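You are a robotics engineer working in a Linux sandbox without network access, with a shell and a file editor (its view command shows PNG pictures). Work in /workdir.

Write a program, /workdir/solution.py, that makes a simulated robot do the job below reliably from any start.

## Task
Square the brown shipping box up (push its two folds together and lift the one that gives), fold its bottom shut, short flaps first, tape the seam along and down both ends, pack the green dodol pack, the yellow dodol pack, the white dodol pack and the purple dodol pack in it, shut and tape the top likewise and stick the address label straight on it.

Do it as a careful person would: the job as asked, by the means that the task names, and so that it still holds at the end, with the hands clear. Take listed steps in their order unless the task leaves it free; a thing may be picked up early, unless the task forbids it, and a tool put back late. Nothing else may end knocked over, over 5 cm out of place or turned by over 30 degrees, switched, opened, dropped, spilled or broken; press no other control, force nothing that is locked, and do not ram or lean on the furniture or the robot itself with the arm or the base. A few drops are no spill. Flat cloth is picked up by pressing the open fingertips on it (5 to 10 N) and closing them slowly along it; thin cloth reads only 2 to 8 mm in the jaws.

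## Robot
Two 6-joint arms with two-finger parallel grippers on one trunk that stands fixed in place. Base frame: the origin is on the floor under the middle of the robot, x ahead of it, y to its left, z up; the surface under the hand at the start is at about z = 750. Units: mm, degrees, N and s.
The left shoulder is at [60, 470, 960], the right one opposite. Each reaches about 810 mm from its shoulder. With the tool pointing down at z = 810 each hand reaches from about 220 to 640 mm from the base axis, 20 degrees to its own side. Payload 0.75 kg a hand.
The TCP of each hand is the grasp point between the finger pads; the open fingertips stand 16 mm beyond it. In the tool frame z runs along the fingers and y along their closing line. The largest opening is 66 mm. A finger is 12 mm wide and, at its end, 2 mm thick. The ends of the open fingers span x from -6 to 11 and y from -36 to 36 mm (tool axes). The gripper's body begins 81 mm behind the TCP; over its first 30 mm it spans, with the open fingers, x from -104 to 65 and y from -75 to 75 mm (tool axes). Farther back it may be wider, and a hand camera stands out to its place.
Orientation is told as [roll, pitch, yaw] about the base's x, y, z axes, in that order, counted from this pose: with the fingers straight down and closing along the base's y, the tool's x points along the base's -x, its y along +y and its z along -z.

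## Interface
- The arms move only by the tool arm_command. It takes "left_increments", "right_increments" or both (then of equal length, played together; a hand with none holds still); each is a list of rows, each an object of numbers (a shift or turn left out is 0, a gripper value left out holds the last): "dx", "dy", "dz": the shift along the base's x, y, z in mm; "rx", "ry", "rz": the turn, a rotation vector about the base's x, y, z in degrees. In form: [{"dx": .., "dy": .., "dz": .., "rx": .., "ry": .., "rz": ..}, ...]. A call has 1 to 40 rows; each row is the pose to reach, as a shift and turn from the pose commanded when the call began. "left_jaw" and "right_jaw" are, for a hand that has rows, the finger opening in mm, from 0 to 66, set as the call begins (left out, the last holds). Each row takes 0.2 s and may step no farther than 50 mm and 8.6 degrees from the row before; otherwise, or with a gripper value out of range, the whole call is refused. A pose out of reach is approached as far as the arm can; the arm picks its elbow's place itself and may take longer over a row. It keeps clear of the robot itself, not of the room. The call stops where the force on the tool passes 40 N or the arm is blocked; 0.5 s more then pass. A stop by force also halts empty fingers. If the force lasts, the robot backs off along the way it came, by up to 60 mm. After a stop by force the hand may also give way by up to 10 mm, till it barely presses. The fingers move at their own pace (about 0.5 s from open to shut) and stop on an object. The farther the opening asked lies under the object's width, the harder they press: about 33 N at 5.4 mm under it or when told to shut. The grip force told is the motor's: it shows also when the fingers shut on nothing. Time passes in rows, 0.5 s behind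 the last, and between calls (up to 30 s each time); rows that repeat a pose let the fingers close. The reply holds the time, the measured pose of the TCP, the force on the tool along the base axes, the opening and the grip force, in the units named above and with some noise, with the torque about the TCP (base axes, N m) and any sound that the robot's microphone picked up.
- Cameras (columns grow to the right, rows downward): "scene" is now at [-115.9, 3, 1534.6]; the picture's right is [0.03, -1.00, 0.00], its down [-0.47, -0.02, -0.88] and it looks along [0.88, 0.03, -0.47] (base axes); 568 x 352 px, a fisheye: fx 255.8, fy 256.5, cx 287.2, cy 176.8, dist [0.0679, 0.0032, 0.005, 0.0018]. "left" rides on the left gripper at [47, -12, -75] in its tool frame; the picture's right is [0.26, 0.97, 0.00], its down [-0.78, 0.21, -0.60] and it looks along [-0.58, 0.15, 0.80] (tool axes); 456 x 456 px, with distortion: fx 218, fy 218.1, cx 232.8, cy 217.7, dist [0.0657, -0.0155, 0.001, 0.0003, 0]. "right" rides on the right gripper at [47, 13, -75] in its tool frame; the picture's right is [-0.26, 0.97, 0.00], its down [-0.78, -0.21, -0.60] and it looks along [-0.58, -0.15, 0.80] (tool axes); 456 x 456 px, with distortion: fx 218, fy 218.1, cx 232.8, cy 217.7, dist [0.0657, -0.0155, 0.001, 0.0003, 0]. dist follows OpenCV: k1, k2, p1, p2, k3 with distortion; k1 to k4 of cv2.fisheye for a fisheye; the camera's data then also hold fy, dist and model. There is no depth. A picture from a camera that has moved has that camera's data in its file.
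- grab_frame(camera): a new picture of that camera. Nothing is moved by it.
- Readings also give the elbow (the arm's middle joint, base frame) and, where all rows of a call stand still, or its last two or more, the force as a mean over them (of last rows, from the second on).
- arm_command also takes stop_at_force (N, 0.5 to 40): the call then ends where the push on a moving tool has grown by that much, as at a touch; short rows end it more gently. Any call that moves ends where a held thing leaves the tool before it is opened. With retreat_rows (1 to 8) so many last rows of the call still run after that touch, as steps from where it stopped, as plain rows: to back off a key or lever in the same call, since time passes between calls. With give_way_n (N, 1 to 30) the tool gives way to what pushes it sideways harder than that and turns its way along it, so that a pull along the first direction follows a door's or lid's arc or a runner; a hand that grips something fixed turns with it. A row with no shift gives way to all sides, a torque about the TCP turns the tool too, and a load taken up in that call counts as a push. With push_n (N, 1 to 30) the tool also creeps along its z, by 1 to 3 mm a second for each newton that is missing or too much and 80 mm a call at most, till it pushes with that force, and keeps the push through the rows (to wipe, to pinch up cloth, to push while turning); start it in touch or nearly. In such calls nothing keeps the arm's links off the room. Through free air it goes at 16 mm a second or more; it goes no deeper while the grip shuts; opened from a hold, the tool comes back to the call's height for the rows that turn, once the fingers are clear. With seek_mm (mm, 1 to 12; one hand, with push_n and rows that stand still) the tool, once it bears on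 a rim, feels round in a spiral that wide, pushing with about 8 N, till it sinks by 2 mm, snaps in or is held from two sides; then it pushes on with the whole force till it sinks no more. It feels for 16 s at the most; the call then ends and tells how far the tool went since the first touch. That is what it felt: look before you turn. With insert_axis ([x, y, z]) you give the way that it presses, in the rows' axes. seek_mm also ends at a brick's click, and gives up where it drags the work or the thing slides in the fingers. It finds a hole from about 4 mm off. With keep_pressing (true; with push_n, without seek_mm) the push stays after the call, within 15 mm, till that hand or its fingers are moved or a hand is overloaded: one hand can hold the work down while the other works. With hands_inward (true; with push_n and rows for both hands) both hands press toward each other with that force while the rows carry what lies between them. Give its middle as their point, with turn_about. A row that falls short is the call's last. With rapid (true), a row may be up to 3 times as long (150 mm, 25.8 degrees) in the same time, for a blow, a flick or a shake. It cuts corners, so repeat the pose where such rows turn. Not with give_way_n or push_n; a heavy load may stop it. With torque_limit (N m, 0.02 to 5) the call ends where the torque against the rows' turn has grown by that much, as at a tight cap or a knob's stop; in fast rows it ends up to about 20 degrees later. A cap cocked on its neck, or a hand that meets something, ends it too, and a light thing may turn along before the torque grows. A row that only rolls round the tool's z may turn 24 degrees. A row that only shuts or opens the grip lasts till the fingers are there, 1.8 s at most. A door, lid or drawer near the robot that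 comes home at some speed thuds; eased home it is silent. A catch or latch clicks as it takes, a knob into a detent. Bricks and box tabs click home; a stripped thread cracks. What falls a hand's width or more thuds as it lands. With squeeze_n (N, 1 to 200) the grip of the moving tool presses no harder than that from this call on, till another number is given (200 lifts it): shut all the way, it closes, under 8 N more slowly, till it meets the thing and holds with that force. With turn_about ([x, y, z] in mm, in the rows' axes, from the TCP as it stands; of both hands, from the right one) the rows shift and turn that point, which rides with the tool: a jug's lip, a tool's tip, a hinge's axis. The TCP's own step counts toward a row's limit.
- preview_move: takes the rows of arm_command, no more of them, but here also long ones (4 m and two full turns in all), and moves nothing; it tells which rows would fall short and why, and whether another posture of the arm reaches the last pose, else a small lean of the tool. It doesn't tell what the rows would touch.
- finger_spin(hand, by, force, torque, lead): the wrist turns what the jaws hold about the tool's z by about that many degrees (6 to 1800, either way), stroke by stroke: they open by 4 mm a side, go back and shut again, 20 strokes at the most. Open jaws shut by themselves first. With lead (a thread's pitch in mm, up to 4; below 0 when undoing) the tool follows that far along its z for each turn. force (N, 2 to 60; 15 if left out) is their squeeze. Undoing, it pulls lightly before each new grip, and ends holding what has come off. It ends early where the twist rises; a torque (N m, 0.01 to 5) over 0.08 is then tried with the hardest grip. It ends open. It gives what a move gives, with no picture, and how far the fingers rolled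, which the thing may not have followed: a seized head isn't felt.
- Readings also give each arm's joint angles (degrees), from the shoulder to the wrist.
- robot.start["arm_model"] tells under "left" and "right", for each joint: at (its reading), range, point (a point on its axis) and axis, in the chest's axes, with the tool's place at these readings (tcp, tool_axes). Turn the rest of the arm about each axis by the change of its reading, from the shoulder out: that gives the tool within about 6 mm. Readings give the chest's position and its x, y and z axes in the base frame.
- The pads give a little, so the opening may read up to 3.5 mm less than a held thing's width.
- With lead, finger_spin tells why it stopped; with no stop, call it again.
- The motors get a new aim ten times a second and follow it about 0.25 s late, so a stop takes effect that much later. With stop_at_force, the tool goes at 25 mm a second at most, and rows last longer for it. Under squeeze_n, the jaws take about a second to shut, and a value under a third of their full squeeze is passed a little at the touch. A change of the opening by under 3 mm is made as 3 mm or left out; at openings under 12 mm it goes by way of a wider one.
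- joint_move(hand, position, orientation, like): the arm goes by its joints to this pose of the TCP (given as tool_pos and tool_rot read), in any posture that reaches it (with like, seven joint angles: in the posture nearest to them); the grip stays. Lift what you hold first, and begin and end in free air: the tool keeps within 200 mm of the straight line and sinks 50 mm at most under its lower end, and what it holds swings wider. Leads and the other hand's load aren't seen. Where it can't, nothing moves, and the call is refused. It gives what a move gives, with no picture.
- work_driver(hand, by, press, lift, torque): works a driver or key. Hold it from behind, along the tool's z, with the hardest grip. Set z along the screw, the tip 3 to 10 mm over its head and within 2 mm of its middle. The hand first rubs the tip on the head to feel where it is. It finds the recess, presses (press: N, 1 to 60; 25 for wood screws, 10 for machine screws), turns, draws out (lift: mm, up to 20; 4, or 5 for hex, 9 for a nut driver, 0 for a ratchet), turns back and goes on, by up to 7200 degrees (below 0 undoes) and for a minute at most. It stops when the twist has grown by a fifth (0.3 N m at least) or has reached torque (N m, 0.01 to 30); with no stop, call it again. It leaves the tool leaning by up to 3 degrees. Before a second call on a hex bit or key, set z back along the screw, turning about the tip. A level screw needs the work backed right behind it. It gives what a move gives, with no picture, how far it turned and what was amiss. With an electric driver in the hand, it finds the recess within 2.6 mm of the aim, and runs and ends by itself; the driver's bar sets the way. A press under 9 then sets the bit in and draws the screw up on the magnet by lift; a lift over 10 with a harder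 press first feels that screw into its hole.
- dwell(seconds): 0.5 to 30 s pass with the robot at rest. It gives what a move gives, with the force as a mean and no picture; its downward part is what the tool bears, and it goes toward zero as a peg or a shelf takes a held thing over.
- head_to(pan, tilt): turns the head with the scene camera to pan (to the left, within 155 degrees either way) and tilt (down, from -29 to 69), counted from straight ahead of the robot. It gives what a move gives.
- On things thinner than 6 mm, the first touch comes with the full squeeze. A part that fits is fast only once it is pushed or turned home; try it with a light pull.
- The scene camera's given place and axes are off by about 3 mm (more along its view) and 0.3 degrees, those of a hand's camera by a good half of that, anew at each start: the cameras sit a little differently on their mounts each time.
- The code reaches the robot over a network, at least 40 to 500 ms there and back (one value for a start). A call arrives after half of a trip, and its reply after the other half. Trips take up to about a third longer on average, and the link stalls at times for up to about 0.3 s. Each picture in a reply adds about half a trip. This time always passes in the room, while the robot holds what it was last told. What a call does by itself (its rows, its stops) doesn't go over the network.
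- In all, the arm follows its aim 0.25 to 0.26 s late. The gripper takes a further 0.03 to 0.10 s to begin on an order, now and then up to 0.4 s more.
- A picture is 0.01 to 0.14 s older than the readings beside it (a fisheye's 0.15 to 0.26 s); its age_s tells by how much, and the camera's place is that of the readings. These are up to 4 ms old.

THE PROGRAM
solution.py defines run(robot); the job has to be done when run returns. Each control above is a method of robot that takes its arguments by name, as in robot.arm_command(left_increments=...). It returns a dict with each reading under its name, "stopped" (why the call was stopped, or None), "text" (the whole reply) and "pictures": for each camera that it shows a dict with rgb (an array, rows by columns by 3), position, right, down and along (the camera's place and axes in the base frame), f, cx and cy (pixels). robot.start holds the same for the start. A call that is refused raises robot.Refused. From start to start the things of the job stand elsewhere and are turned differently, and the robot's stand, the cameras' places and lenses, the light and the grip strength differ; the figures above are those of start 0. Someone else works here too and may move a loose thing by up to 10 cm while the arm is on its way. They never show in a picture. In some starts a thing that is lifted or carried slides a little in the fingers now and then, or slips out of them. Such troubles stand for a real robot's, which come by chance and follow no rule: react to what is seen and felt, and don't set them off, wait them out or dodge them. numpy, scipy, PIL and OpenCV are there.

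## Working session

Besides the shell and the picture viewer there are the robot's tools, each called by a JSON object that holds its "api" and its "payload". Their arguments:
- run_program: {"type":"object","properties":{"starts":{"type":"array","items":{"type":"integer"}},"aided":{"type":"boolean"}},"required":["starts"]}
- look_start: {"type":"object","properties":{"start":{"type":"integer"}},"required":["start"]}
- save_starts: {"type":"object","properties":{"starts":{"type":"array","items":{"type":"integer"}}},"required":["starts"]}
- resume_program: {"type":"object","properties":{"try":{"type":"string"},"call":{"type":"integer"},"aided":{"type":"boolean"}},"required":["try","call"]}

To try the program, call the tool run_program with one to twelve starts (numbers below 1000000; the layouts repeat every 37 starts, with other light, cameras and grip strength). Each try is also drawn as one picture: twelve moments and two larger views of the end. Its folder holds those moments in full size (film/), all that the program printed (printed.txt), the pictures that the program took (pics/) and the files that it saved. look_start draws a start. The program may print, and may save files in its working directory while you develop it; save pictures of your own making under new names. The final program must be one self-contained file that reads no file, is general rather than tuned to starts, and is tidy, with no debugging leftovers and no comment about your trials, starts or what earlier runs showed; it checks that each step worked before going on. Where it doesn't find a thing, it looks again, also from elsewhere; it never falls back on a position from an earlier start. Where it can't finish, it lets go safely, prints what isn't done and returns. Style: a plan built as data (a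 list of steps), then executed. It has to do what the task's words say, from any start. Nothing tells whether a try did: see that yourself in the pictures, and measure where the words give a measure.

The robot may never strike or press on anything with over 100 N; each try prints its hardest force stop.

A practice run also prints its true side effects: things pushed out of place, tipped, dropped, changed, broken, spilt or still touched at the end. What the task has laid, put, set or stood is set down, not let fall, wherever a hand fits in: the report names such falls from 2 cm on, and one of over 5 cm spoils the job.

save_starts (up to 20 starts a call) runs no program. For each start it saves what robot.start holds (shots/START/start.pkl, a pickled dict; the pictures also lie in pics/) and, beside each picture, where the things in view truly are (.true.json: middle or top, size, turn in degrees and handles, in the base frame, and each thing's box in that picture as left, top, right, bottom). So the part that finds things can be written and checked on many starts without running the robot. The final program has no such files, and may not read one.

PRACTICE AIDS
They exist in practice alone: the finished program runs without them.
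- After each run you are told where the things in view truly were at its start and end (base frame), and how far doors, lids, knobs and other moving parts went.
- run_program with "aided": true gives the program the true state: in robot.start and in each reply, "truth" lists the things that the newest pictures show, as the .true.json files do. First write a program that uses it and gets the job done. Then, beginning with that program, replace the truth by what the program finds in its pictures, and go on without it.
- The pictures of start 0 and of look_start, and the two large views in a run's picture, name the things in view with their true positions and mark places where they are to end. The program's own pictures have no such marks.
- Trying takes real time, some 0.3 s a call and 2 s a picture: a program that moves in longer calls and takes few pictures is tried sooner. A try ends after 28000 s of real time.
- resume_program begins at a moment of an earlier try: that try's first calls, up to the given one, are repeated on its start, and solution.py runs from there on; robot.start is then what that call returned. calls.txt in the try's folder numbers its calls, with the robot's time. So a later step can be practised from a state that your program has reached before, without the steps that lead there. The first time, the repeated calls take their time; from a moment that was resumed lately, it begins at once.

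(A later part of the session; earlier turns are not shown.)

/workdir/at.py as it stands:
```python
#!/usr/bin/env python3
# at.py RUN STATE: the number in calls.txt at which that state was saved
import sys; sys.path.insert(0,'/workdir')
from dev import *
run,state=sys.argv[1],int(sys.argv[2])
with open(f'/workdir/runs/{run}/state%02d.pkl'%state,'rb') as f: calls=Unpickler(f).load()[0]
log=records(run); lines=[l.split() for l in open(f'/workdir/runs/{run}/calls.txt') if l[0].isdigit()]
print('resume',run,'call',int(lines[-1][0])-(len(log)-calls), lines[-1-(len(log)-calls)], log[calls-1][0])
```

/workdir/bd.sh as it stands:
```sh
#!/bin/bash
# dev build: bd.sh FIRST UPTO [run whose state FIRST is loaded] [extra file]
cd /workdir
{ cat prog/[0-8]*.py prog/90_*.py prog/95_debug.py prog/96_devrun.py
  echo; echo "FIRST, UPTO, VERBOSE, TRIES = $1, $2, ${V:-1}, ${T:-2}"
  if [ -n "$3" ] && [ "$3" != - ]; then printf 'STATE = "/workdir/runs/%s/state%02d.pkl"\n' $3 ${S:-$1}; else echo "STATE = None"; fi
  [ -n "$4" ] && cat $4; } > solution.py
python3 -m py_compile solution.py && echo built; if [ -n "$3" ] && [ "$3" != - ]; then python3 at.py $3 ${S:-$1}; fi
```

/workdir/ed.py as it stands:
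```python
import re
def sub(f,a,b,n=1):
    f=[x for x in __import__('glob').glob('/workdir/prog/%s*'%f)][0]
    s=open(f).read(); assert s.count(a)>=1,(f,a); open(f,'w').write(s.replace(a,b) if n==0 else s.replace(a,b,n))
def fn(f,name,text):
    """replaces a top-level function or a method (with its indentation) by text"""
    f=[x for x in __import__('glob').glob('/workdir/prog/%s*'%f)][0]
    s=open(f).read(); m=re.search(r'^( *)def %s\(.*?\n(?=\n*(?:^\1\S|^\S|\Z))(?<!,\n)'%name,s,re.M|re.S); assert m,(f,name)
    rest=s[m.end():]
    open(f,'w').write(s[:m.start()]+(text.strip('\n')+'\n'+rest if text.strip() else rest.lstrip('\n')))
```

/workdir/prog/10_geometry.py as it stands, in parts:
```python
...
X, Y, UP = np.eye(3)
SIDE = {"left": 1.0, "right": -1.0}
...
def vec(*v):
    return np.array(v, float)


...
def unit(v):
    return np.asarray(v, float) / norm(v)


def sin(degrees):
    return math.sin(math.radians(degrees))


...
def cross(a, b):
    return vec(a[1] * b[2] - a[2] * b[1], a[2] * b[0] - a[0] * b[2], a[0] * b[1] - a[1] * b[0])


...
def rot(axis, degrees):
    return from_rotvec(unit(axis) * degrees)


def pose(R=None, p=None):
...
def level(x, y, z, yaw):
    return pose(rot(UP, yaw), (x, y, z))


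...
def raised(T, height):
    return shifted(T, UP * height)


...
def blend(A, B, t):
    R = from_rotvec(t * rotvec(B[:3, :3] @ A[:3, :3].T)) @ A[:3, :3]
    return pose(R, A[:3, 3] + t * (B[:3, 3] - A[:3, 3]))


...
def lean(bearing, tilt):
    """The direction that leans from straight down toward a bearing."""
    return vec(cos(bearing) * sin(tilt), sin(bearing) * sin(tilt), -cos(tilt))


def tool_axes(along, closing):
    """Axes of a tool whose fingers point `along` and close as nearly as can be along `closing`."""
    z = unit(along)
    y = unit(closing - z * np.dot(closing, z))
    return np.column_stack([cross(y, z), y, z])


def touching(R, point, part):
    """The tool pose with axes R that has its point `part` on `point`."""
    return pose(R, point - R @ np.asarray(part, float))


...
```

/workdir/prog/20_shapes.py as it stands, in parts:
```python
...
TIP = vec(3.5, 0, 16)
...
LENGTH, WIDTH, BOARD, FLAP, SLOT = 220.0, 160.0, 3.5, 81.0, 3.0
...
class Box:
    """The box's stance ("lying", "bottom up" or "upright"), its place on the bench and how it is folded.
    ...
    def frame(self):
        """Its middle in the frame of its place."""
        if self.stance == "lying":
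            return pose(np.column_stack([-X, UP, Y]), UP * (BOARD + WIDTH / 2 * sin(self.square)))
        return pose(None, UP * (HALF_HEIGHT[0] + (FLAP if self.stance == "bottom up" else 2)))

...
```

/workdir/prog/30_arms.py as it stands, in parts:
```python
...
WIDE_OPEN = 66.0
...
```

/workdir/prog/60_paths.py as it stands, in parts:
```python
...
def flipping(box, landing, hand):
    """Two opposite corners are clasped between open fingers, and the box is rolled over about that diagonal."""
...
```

```bash
cd /workdir && python3 - <<'E'
from ed import *
fn('60','flipping','''def flipping(box, landing, hand):
    """Two opposite corners are clasped between open fingers, and the box is rolled over about that diagonal."""
    s, corner = SIDE[hand], vec(LENGTH / 2 + BOARD, -WIDTH / 2 - BOARD, 0)
    diagonal, bearing = unit(corner), 45 - 90 * s

    def at(frame, pitch, off=0.0, force=0.0):
        inward = lean(bearing, 90)
        R = tool_axes(lean(bearing, 90 - pitch), cross(inward, UP))
        depth = WIDE_OPEN / 2 - off - 7.5 * abs(sin(pitch))
        return frame @ touching(R, inward * depth - s * corner, TIP), frame[:3, :3] @ diagonal * s * force

    def aloft(roll, height, yaw=-50):
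        return level(392, -50, height, yaw) @ pose(rot(diagonal, roll))

    start = raised(box.middle, -17)
    end = raised(Box("upright", landing).middle, 18) @ pose(rot(X, 180))
    return [dict(come=[at(raised(start, 70), pitch, 55), at(start, pitch, 55), at(start, pitch, 12)],
                 clasp=[at(start, pitch), at(start, pitch, force=9)], lift=[at(raised(start, 48), pitch, force=9)],
                 rise=[at(aloft(0, 960, -47), pitch, force=9), at(aloft(0, 1010), 0, force=9)],
                 roll=[at(aloft(roll, 1010), 0, force=9) for roll in range(15, 181, 15)],
                 lower=[at(raised(blend(aloft(180, end[2, 3]), end, 0.5), 100), -40, force=9),
                        at(raised(end, 20), -45, force=9)],
                 put=[at(raised(end, -4), -45, force=9)],
                 leave=[at(end, -45), at(end, -45, 50), at(raised(end, 120), -45, 60)]) for pitch in (45, 55, 30)]
''')
E
python3 margin.py 8 4 flip;  V=1 T=3 ./bd.sh 13 16 088_start36
```

```text
[385. -40.]
[370. -45.]
[370. -60.]
[355. -65.]
[355. -90.]
   flip left: --+
built
resume 088_start36 call 407 ['407', '1151.5', 's', 'grab_frame'] grab_frame
```

{"api": "resume_program", "payload": {"try": "088_start36", "call": 407, "aided": true}}

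```text
start 36: the program ran to its end; ended at 1572 s after 141 calls; force stops 0; side effects: none; picture: runs/089_start36/film.png
truly, at the start (base frame, mm): green dodol pack middle [331.0, 97.0, 768.0], turned 21.0 degrees; brown shipping box inside top [463.0, -230.0, 833.0], turned -105.0 degrees; yellow dodol pack middle [309.0, -19.0, 768.0], turned 23.0 degrees; white dodol pack middle [467.0, 73.0, 768.0], turned 5.0 degrees; purple dodol pack middle [475.0, -30.0, 768.0], turned -51.0 degrees; address label middle [569.0, -19.0, 825.0], turned -84.0 degrees; brown shipping box back bottom flap middle [375.0, -371.0, 761.0], turned to 0.0 degrees (shut 90.0, open 0.0); brown shipping box back wall middle [461.0, -395.0, 761.0], turned to 178.0 degrees (shut 90.0, open 0.0); brown shipping box front bottom flap middle [418.0, -217.0, 752.0], turned to 0.0 degrees (shut 90.0, open 0.0); brown shipping box left bottom flap middle [430.0, -189.0, 758.0], turned to 0.0 degrees (shut 90.0, open 0.0); brown shipping box left wall middle [511.0, -212.0, 758.0], turned to 2.0 degrees (shut 90.0, open 0.0); label feeder middle [607.0, -15.0, 787.0], turned -84.0 degrees; brown shipping box back top flap middle [546.0, -419.0, 761.0], turned to 0.0 degrees (shut 90.0, open 0.0); brown shipping box front top flap middle [589.0, -265.0, 752.0], turned to 0.0 degrees (shut 90.0, open 0.0); brown shipping box left top flap middle [593.0, -234.0, 758.0], turned to 0.0 degrees (shut 90.0, open 0.0); red tape gun middle [519.0, -615.0, 779.0], turned 11.0 degrees
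truly, at the end (base frame, mm): brown shipping box middle [413.0, -83.0, 800.0], turned -26.0 degrees; address label middle [397.0, -125.0, 850.0], turned -118.0 degrees; red tape gun middle [525.0, -618.0, 779.0], turned 11.0 degrees
truly, parts that move: brown shipping box back bottom flap turns from 90 (shut) to 0 (open) degrees: 0 at the start, -2 to 90.3 on the way, 90 at the end; brown shipping box back wall turns from 90 (shut) to 0 (open) degrees: 178 at the start, 45 to 178 on the way, 92 at the end; brown shipping box front bottom flap turns from 90 (shut) to 0 (open) degrees: 0 at the start, -2.2 to 90.3 on the way, 90 at the end; brown shipping box left bottom flap turns from 90 (shut) to 0 (open) degrees: 0 at the start, 0 to 146.5 on the way, 89.7 at the end; brown shipping box left wall turns from 90 (shut) to 0 (open) degrees: 2 at the start, 2 to 135 on the way, 88 at the end; brown shipping box back top flap turns from 90 (shut) to 0 (open) degrees: 0 at the start, -37.7 to 90.3 on the way, 90.2 at the end; brown shipping box front top flap turns from 90 (shut) to 0 (open) degrees: 0 at the start, -33.2 to 90.3 on the way, 90.2 at the end; brown shipping box left top flap turns from 90 (shut) to 0 (open) degrees: 0 at the start, 0 to 98.7 on the way, 89.9 at the end
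    6 box u 350 -68 -26 sq 90 [-18   0 -19   0] TRUE sq 88 [-20   0 -17   0] err 1.3 1.1 0.0 yaw 1.1 tilt 0
    15 box u 347 -65 -27 sq 90 [-22  90 -17  90] TRUE sq 88 [-24  97 -17 100] err -2.9 2.5 0.0 yaw 0.4 tilt 0
    21 box u 348 -66 -27 sq 90 [-18  90  90  90] TRUE sq 88 [-20  90  85  89] err -0.8 2.3 -0.0 yaw 0.9 tilt 0
    31 gun 8.8 5.3 1.0
    35 box u 349 -63 -26 sq 90 [90 90 90 90] TRUE sq 88 [90 90 90 90] err -1.7 3.2 0.0 yaw 0.4 tilt 0
    38 in hand gun [0.7 1.5 2.1] [ 1.5 -1.  -3.1]
    80 gun 7.0 4.9 0.5
    83 box u 358 -68 -26 sq 90 [78 90 83 90]
13 shut and tape the top call 86 t 1421 rrrrrrrrrrrrrrrrSrS
    87 box u 359 -68 -27 sq 90 [90 90 90 90]
    slide ['right'] to 379 -168 -27
    91 box u 357 -67 -25 sq 90 [90 90 90 90] TRUE sq 88 [90 90 90 90] err -4.5 3.3 -0.0 yaw 1.4 tilt 0
    96 box u 381 -153 -25 sq 90 [90 90 90 90]
    108 box u 381 -154 -26 sq 90 [90 90 90 90] TRUE sq 88 [90 90 90 90] err 0.1 4.2 -0.0 yaw -0.1 tilt 0
    111 in hand label [1.8 0.3 0.6] [-0.9 -0.5 -3.1]
    112 box u 380 -153 -26 sq 90 [90 90 90 90] TRUE sq 88 [90 90 90 90] err -1.2 4.2 -0.0 yaw 0.2 tilt 0
14 lay the label on the lid call 121 t 1504 
    127 box u 380 -153 -25 sq 90 [90 90 90 90]
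    132 box u 380 -152 -25 sq 90 [90 90 90 90] TRUE sq 88 [90 90 90 90] err -1.7 5.0 -0.0 yaw 0.8 tilt 0
    138 box u 380 -153 -25 sq 90 [90 90 90 90]
15 press the label down call 141 t 1572
```

```bash
cd /workdir && ls && wc -l prog/*.py && cat bd.sh final.sh
```

```text
__pycache__
at.py
bd.sh
dev.py
dry.py
dryall.sh
ed.py
exp
final.sh
margin.py
mk.sh
mont.py
old
pics
prog
rips.py
rp.py
runs
shots
solution.py
src
start0
t1.py
tables.json
tables0.json
tr.py
v
    17 prog/00_head.py
   257 prog/10_geometry.py
   215 prog/20_shapes.py
   252 prog/30_arms.py
   308 prog/40_view.py
   279 prog/50_world.py
   408 prog/60_paths.py
   184 prog/70_room.py
   474 prog/80_steps.py
    46 prog/90_run.py
   120 prog/95_debug.py
    55 prog/96_devrun.py
  2615 total
#!/bin/bash
# dev build: bd.sh FIRST UPTO [run whose state FIRST is loaded] [extra file]
cd /workdir
{ cat prog/[0-8]*.py prog/90_*.py prog/95_debug.py prog/96_devrun.py
  echo; echo "FIRST, UPTO, VERBOSE, TRIES = $1, $2, ${V:-1}, ${T:-2}"
  if [ -n "$3" ] && [ "$3" != - ]; then printf 'STATE = "/workdir/runs/%s/state%02d.pkl"\n' $3 ${S:-$1}; else echo "STATE = None"; fi
  [ -n "$4" ] && cat $4; } > solution.py
python3 -m py_compile solution.py && echo built; if [ -n "$3" ] && [ "$3" != - ]; then python3 at.py $3 ${S:-$1}; fi
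#!/bin/bash
cd /workdir; cat prog/[0-8]*.py prog/90_*.py | python3 -c "
import sys; print(sys.stdin.read().rstrip())" > solution.py; python3 -m py_compile solution.py && wc -l solution.py
```

```bash
cd /workdir && cat prog/00_head.py prog/10_geometry.py prog/20_shapes.py
```

```text
"""Squares a flat shipping box up, shuts and tapes its bottom, packs it, shuts and tapes its top and labels it."""

import contextlib
import functools
import itertools
import math
import re

import cv2
import numpy as np
from scipy.spatial.transform import Rotation


class Failed(Exception):
    """A step did not work."""


# ---------------------------------------------------------------- geometry (mm, degrees)

X, Y, UP = np.eye(3)
SIDE = {"left": 1.0, "right": -1.0}
OTHER = {"left": "right", "right": "left"}


def vec(*v):
    return np.array(v, float)


def norm(v):
    return math.sqrt(np.dot(v, v))


def unit(v):
    return np.asarray(v, float) / norm(v)


def sin(degrees):
    return math.sin(math.radians(degrees))


def cos(degrees):
    return math.cos(math.radians(degrees))


def atan(y, x):
    return math.degrees(math.atan2(y, x))


def acos(x):
    return math.degrees(math.acos(max(-1.0, min(1.0, x))))


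def wrap(degrees, period=360.0):
    return (degrees + period / 2) % period - period / 2


def cross(a, b):
    return vec(a[1] * b[2] - a[2] * b[1], a[2] * b[0] - a[0] * b[2], a[0] * b[1] - a[1] * b[0])


def from_rotvec(v):
    return cv2.Rodrigues(np.radians(np.asarray(v, float)))[0]


def rotvec(R):
    return np.degrees(cv2.Rodrigues(np.ascontiguousarray(R))[0].ravel())


def rot(axis, degrees):
    return from_rotvec(unit(axis) * degrees)


def pose(R=None, p=None):
    T = np.eye(4)
    if R is not None:
        T[:3, :3] = R
    if p is not None:
        T[:3, 3] = p
    return T


def level(x, y, z, yaw):
    return pose(rot(UP, yaw), (x, y, z))


def small_move(p):
    """The pose of three turns and three shifts."""
    return pose(from_rotvec(p[:3]), p[3:6])


def yaw_of(T):
    return atan(T[1, 0], T[0, 0])


def inv(T):
    return pose(T[:3, :3].T, -T[:3, :3].T @ T[:3, 3])


def apply(T, points):
    return np.asarray(points, float) @ T[:3, :3].T + T[:3, 3]


def shifted(T, d):
    return pose(T[:3, :3], T[:3, 3] + d)


def raised(T, height):
    return shifted(T, UP * height)


def backed(T, distance):
    return shifted(T, -distance * T[:3, 2])


def blend(A, B, t):
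    R = from_rotvec(t * rotvec(B[:3, :3] @ A[:3, :3].T)) @ A[:3, :3]
    return pose(R, A[:3, 3] + t * (B[:3, 3] - A[:3, 3]))


def gap(A, B):
    """Distance and angle between two poses."""
    return norm(A[:3, 3] - B[:3, 3]), acos(((A[:3, :3] * B[:3, :3]).sum() - 1) / 2)


def alike(A, B, distance, turn):
    """Whether two places on the bench are about the same, half turns aside."""
    return gap(A, B)[0] < distance and abs(wrap(yaw_of(A) - yaw_of(B), 180)) < turn


def lean(bearing, tilt):
    """The direction that leans from straight down toward a bearing."""
    return vec(cos(bearing) * sin(tilt), sin(bearing) * sin(tilt), -cos(tilt))


def tool_axes(along, closing):
    """Axes of a tool whose fingers point `along` and close as nearly as can be along `closing`."""
    z = unit(along)
    y = unit(closing - z * np.dot(closing, z))
    return np.column_stack([cross(y, z), y, z])


def touching(R, point, part):
    """The tool pose with axes R that has its point `part` on `point`."""
    return pose(R, point - R @ np.asarray(part, float))


def pushing(place):
    """A place on a path is a pose, or a pose and the force to push with there."""
    return place if isinstance(place, tuple) else (place, np.zeros(3))


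def spaced(starts, paths, step, turn):
    """The paths of one or two hands cut into rows of pose and push that keep in step with each other."""
    rows, at = {h: [] for h in paths}, {h: pushing(place) for h, place in starts.items()}
    for i in range(max(map(len, paths.values()))):
        to = {h: pushing(p[min(i, len(p) - 1)]) for h, p in paths.items()}
        n = math.ceil(max(max(*np.divide(gap(at[h][0], to[h][0]), (step, turn)), norm(at[h][1] - to[h][1]) / 3, 1)
                          for h in paths))
        for h in paths:
            rows[h] += [(blend(at[h][0], to[h][0], k / n), at[h][1] + k / n * (to[h][1] - at[h][1]))
                        for k in range(1, n + 1)]
        at = to
    return rows


def whole(path):
    """A path is a dict of named legs, each a list of places."""
    return [place for leg in path.values() for place in leg]


def along(path, step=30.0, turn=7.0):
    """Closely spaced poses of one path."""
    poses = [pushing(place)[0] for place in path]
    return [T for T, _ in spaced({0: poses[0]}, {0: poses}, step, turn)[0]]


# ---------------------------------------------------------------- arm kinematics

UPPER_ARM, UPPER_ARM_BEND, FOREARM, HAND_LENGTH = 305.9, 11.31, 300.0, 199.8
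JOINT_LOW = vec(-175, -104, 22, -175, -105, -175)
JOINT_HIGH = vec(175, 70, 178, 175, 126, 175)
TOOL_DOWN = np.diag([-1.0, 1.0, -1.0])


def turn_zy(a, b):
    """A turn about z, then one about the turned y."""
    ca, sa, cb, sb = cos(a), sin(a), cos(b), sin(b)
    return np.array([[ca * cb, -sa, ca * sb], [sa * cb, ca, sa * sb], [-sb, 0, cb]])


def joint_margin(q):
    return float(min((q - JOINT_LOW).min(), (JOINT_HIGH - q).min()))


class Chain:
    """The links and the six joints of an arm."""

    def __init__(self, hand):
        self.hand, self.sign, self.shoulder = hand, -SIDE[hand], vec(59.7, 470 * SIDE[hand], 960)

    def forward(self, q):
        """Tool pose, elbow and wrist."""
        s = self.sign
        elbow = self.shoulder + turn_zy(s * q[0], q[1] + UPPER_ARM_BEND)[:, 2] * UPPER_ARM
        R = turn_zy(s * q[0], q[1] + q[2])
        wrist = elbow + R[:, 2] * FOREARM
        R = R @ turn_zy(s * q[3], q[4]) @ turn_zy(s * q[5], 0)
        return pose(R, wrist + R[:, 2] * HAND_LENGTH), elbow, wrist

    def tool(self, q):
        return self.forward(q)[0]

    def postures(self, T):
        """Both wrist postures for a tool pose, within the joints' ranges or not; none if it is too far."""
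        s, w = self.sign, T[:3, 3] - T[:3, 2] * HAND_LENGTH - self.shoulder
        d = norm(w)
        if not 60 < d < UPPER_ARM + FOREARM:
            return []
        swing = atan(w[1], w[0])
        q1 = acos(w[2] / d) - acos((UPPER_ARM ** 2 + d * d - FOREARM ** 2) / (2 * UPPER_ARM * d)) - UPPER_ARM_BEND
        q2 = 180 - acos((UPPER_ARM ** 2 + FOREARM ** 2 - d * d) / (2 * UPPER_ARM * FOREARM)) + UPPER_ARM_BEND
        M = turn_zy(swing, q1 + q2).T @ T[:3, :3]
        a, b, c = atan(M[1, 2], M[0, 2]), acos(M[2, 2]), atan(M[2, 1], -M[2, 0])
        return [vec(s * swing, q1, q2, s * a, b, s * c),
                vec(s * swing, q1, q2, s * wrap(a + 180), -b, s * wrap(c + 180))]

    def nearest(self, T, like):
        return min(self.postures(T), key=lambda q: np.abs(wrap(q - like))[3:].sum(), default=None)

    def follow(self, poses, q, margin=1.5):
        """Joint angles along closely spaced poses from the posture q on; None where the arm cannot follow."""
        course = []
        for T in poses:
            last, q = q, self.nearest(T, q)
            if q is None or joint_margin(q) < margin or np.abs(q - last).max() > 45:
                return None
            course.append(q)
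        return course

    def courses(self, path, margin=3.0):
        """The ways in which the joints can take the tool along a path, clear of their limits and a straight wrist."""
        if not all(self.postures(pushing(place)[0]) for place in path):
            return []
        poses = along(path)
        courses = [self.follow(poses, q, margin) for q in self.postures(poses[0])]
        return [course for course in courses if course and min(abs(q[4]) for q in course) > margin + 2]

    def torques(self, q, load, push, tip):
        """What each joint bears (N m) with a held `load` (kg, middle) while the tool's point `tip` pushes."""
        T, elbow, wrist = self.forward(q)
        s, shoulder = self.sign, self.shoulder
        pitch, forearm = rot(UP, s * q[0])[:, 1], unit(wrist - elbow)
        axes = np.array([s * UP, pitch, pitch, s * forearm, rot(forearm, s * q[3]) @ pitch, s * T[:3, 2]])
        origins = np.array([shoulder, shoulder, elbow, wrist, wrist, wrist])
        torques, weight = np.zeros(6), -9.81 * UP
        for force, at, joints in ((0.8 * weight, shoulder + 0.75 * (elbow - shoulder), 2),
                                  (0.75 * weight, elbow + 0.55 * (wrist - elbow), 3),
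                                  (0.9 * weight, apply(T, (-8, 0, -120)), 6),
                                  (load[0] * weight, apply(T, load[1]), 6), (-push, apply(T, tip), 6)):
            torques[:joints] += (axes[:joints] * np.cross((at - origins[:joints]) / 1000, force)).sum(1)
        return torques

    def clearance(self, course, points, obstacles, needed=-math.inf):
        """How near the points of the hand, and the forearm, come to the obstacles; gives up once below `needed`."""
        least = math.inf
        for q in course:
            T, elbow, wrist = self.forward(q)
            least = min(least, obstacles.clearance(apply(T, points)),
                        obstacles.clearance(np.linspace(elbow, wrist, 12), 90) - 32)
            if least < needed:
                break
        return least


# ---------------------------------------------------------------- shapes of the things and of the robot

class Solids:
    """Blocks and cylinders (round about their own z), each with middle, axes, half sizes and colour."""

    def __init__(self, middles, axes, sizes, colours, rounds=None):
        self.middles, self.axes = np.reshape(middles, (-1, 3)), np.reshape(axes, (-1, 3, 3))
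        self.sizes, self.colours = np.reshape(sizes, (-1, 3)), list(colours)
        self.rounds = np.zeros(len(self.colours), bool) if rounds is None else np.array(rounds, bool)

    def __add__(self, other):
        return Solids(np.r_[self.middles, other.middles], np.r_[self.axes, other.axes], np.r_[self.sizes, other.sizes],
                      self.colours + other.colours, np.r_[self.rounds, other.rounds])

    def __getitem__(self, index):
        return Solids(self.middles[index], self.axes[index], self.sizes[index], np.array(self.colours)[index],
                      self.rounds[index])

    def at(self, T):
        return Solids(apply(T, self.middles), T[:3, :3] @ self.axes, self.sizes, self.colours, self.rounds)

    def grown(self, by):
        return Solids(self.middles, self.axes, self.sizes + by, self.colours, self.rounds)

    def place(self, index, local):
        """Points given as fractions of the half sizes of the solids `index`."""
        return self.middles[index] + np.einsum("nij,nj->ni", self.axes[index], local * self.sizes[index])

    def points(self, pitch=16.0):
        """Points all over the surfaces."""
        index, local = [], []
        for i, size in enumerate(self.sizes):
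            grid = np.array(list(itertools.product(*(np.linspace(-1, 1, math.ceil(2 * s / pitch) + 1) for s in size))))
            grid = grid[np.abs(grid).max(1) == 1]
            if self.rounds[i]:
                grid[:, :2] /= np.maximum(np.hypot(grid[:, 0], grid[:, 1]), 1)[:, None]
            index += [i] * len(grid)
            local.append(grid)
        return self.place(index, np.concatenate(local))

    def distance(self, points):
        """From each point to the nearest solid; below zero inside."""
        local = np.abs((points - self.middles[:, None]) @ self.axes)
        local[self.rounds, :, 0] = np.hypot(local[self.rounds, :, 0], local[self.rounds, :, 1])
        local[self.rounds, :, 1] = 0
        d = local - self.sizes[:, None]
        return (np.sqrt((np.maximum(d, 0) ** 2).sum(-1)) + np.minimum(d.max(-1), 0)).min(0, initial=np.inf)

    def clearance(self, points, enough=60.0):
        """The least distance of any of the points, counted up to `enough`."""
        low, high = points.min(0) - enough, points.max(0) + enough
        extent = np.einsum("pij,pj->pi", np.abs(self.axes), self.sizes)
        near = ((self.middles + extent > low) & (self.middles - extent < high)).all(1)
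        return min(enough, self[near].distance(points).min()) if near.any() else enough

    def hits(self, origin, rays):
        """How far each ray goes till it meets each solid (rays by solids); infinite where it misses."""
        o = ((origin - self.middles)[:, None] @ self.axes)
        d = rays @ self.axes
        d[np.abs(d) < 1e-9] = 1e-9
        a, b = (-self.sizes[:, None] - o) / d, (self.sizes[:, None] - o) / d
        near, far = np.minimum(a, b).max(-1), np.maximum(a, b).min(-1)
        for i in np.flatnonzero(self.rounds):
            slope, half = (d[i, :, :2] ** 2).sum(1), d[i, :, :2] @ o[i, 0, :2]
            root = half ** 2 - slope * (o[i, 0, :2] @ o[i, 0, :2] - self.sizes[i, 0] ** 2)
            near[i] = np.where(root > 0, np.maximum(near[i], (-half - np.sqrt(np.abs(root))) / slope), np.inf)
            far[i] = np.minimum(far[i], (-half + np.sqrt(np.abs(root))) / slope)
        return np.where((near <= far) & (near > 0), near, np.inf).T


def block(colour, low, high):
    return Solids(np.add(low, high) / 2, np.eye(3), np.subtract(high, low) / 2, [colour])


def cylinder(colour, x, y, radius, low, high):
    return Solids((x, y, (low + high) / 2), np.eye(3), (radius, radius, (high - low) / 2), [colour], [True])


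def link(start, end, radius):
    axes = tool_axes(end - start, cross(end - start, vec(0.01, 0.02, 1)))
    return Solids((start + end) / 2, axes, (radius, radius, norm(end - start) / 2 + radius / 2), ["robot"], [True])


NOTHING = Solids([], [], [], [])
BENCH_Z, DECK_Z, DECK_EDGE = 750.0, 834.0, 180.0
BENCH = block("bench", (220, -1500, 700), (1200, 900, BENCH_Z))
STAND = (block("deck", (-300, -620, 700), (DECK_EDGE, 620, DECK_Z)) + block("robot", (-300, -60, 700), (-190, 60, 1600))
         + cylinder("robot", 60, 470, 65, 800, 1000) + cylinder("robot", 60, -470, 65, 800, 1000))

# The hand, in the tool's frame. Its fingers taper to a thin tip.
TIP = vec(3.5, 0, 16)
HAND_BODY = (block("robot", (-30, -75, -105), (15, 75, -75)) + block("robot", (30, -34, -97), (65, 34, -68))
             + block("robot", (-104, -25, -140), (-40, 25, -81)) + block("robot", (-40, -35, -215), (35, 35, -105)))
HAND_BODY_POINTS = HAND_BODY.points()
FINGER_LEVELS = (16, 8, 0, -10, -20, -30, -42, -55, -68)
CAMERA_IN_TOOL = {hand: pose(tool_axes(vec(-0.58, 0.15 * s, 0.8), vec(-0.78, 0.21 * s, -0.6)), (47, -12.5 * s, -75))
                  for hand, s in SIDE.items()}


def finger_section(z):
    """Least x, greatest x and thickness of a finger at this z of the tool."""
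    return (np.interp(-z, (-16, 52), (-4, -32)), np.interp(-z, (-16, 52), (11, 31)),
            np.interp(-z, (-16, 30, 55), (2, 20, 25)))


def hand_points(opening):
    fingers = [(x, s * (opening / 2 + y), z) for z in FINGER_LEVELS for low, high, thick in [finger_section(z)]
               for x in np.linspace(low, high, 2 if z > 0 else 4) for y in (0, thick) for s in (-1, 1)]
    return np.r_[fingers, HAND_BODY_POINTS]


def hand_solids(opening):
    solids = HAND_BODY
    for outer, inner in zip(FINGER_LEVELS, FINGER_LEVELS[1:]):
        low, high, thick = finger_section(inner)
        solids = (solids + block("robot", (low, opening / 2, inner), (high, opening / 2 + thick, outer))
                  + block("robot", (low, -opening / 2 - thick, inner), (high, -opening / 2, outer)))
    return solids


# The box: four walls and eight flaps. Standing, its x runs along the seam, away from the robot.
LENGTH, WIDTH, BOARD, FLAP, SLOT = 220.0, 160.0, 3.5, 81.0, 3.0
RIGHT, NEAR, LEFT, FAR = range(4)
HALF_HEIGHT, OUTWARD = vec(48, 44, 48, 44), np.array([-Y, -X, Y, X])
OPEN, SHUT = np.zeros(4), np.full(4, 90.0)


def box_solids(square, lower, upper):
    """The box about its middle. `square` is 90 once it is squared up; a flap is at 0 in line with its wall."""
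    across, outward = vec(-cos(square), sin(square), 0), vec(sin(square), cos(square), 0)
    normal = np.array([-Y, -outward, Y, outward])
    middle = np.array([-across * WIDTH, -X * LENGTH, across * WIDTH, X * LENGTH]) / 2 + normal * BOARD / 2
    lengthwise, up = np.array([X, across, X, across]), np.tile(UP, (4, 1))
    half, thin = vec(LENGTH, WIDTH, LENGTH, WIDTH) / 2, np.full(4, BOARD / 2)
    middles, axes, sizes = [middle], [np.stack([lengthwise, up, normal], -1)], [np.c_[half, HALF_HEIGHT, thin]]
    for flaps, sign in ((lower, -1), (upper, 1)):
        t = np.radians(flaps)[:, None]
        out, face = sign * up * np.cos(t) - normal * np.sin(t), normal * np.cos(t) + sign * up * np.sin(t)
        middles.append(middle + sign * up * HALF_HEIGHT[:, None] + out * FLAP / 2 + (face - normal) * BOARD / 2)
        axes.append(np.stack([lengthwise, out, face], -1))
        sizes.append(np.c_[half - SLOT, np.full(4, FLAP / 2), thin])
    return Solids(np.concatenate(middles), np.concatenate(axes), np.concatenate(sizes), ["card"] * 12)


class Box:
    """The box's stance ("lying", "bottom up" or "upright"), its place on the bench and how it is folded.

    Lying, the x of its place runs from the left fold to the right one; standing, `flaps` are the upper ones.
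    """

    def __init__(self, stance, place, square=90.0, flaps=OPEN):
        self.stance, self.place, self.square, self.flaps = stance, place, square, np.array(flaps, float)

    def but(self, **changes):
        return Box(**dict(vars(self), **changes))

    def bent(self, change):
        return self.but(square=self.square + change[0], flaps=self.flaps + change[1:])

    def sprung(self, walls, angles):
        """The box with the flaps of these walls at any of these angles."""
        choices = [angles if wall in walls else [angle] for wall, angle in enumerate(self.flaps)]
        return [self.but(flaps=flaps) for flaps in itertools.product(*choices)]

    @property
    def looseness(self):
        """How far the walls and the upper flaps may have moved unseen."""
        walls = self.stance != "upright" and self.square > 5 and self.flaps.min() < 70
        return 0.01 + np.r_[5 * walls, 8 * (self.flaps < 70) * (self.stance != "lying")]

    @property
    def frame(self):
        """Its middle in the frame of its place."""
        if self.stance == "lying":
            return pose(np.column_stack([-X, UP, Y]), UP * (BOARD + WIDTH / 2 * sin(self.square)))
        return pose(None, UP * (HALF_HEIGHT[0] + (FLAP if self.stance == "bottom up" else 2)))

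    @property
    def middle(self):
        return self.place @ self.frame

    @property
    def lid(self):
        """The middle of the upper face, once that is shut."""
        return raised(self.middle, HALF_HEIGHT[0] + BOARD)

    def body(self):
        return box_solids(self.square, SHUT if self.stance == "upright" else OPEN, self.flaps)

    def shape(self):
        return self.body().at(self.frame)

    def solids(self):
        return self.body().at(self.middle)


# A pack, the feeder and the gun have their frames on the bench under their middles; x is along the long side of a
# pack, into the feeder from its label's side, and toward the gun's roller.
PACK_SIZE = vec(85, 48, 36)
PACK_TOP = block("", (-36, -18, 36), (36, 18, 36.1)).points(5)
ON_ITS_SIDE = pose(rot(X, 90), (0, PACK_SIZE[2] / 2, PACK_SIZE[1] / 2))
PACK_COLOURS = ("green", "yellow", "white", "purple")
FEEDER = block("slate", (-45, -60, 0), (60, 60, 73.7)) + block("steel", (-58, -50, 70), (-45, 50, 74.4))
LABEL = block("white", (-45, -30, -0.2), (45, 30, 0.2))
LABEL_POINTS = LABEL.grown(vec(-6, -6, 0)).points(8)
LABEL_ON_FEEDER = pose(None, (-37, 0, 75))
GUN = (cylinder("red", 35.5, 8, 36, 5, 55) + cylinder("tape", 35.5, 8, 54.5, 5, 53)
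       + block("red", (-153, -28.8, 11), (-22, -7.2, 47)) + cylinder("black", 141, -50, 11, 4, 55)
       + block("steel", (-38, -38, 0), (130, 0, 3)) + block("steel", (85, -38, 0), (130, -22, 53)))
ROLLER = vec(141, -50, 29)
SHAPES = {colour: block(colour, PACK_SIZE * (-0.5, -0.5, 0), PACK_SIZE * (0.5, 0.5, 1)) for colour in PACK_COLOURS}
SHAPES.update(feeder=FEEDER + LABEL.at(LABEL_ON_FEEDER), gun=GUN, label=LABEL)
MASSES = dict(dict.fromkeys(PACK_COLOURS, 0.15), gun=0.4)
```

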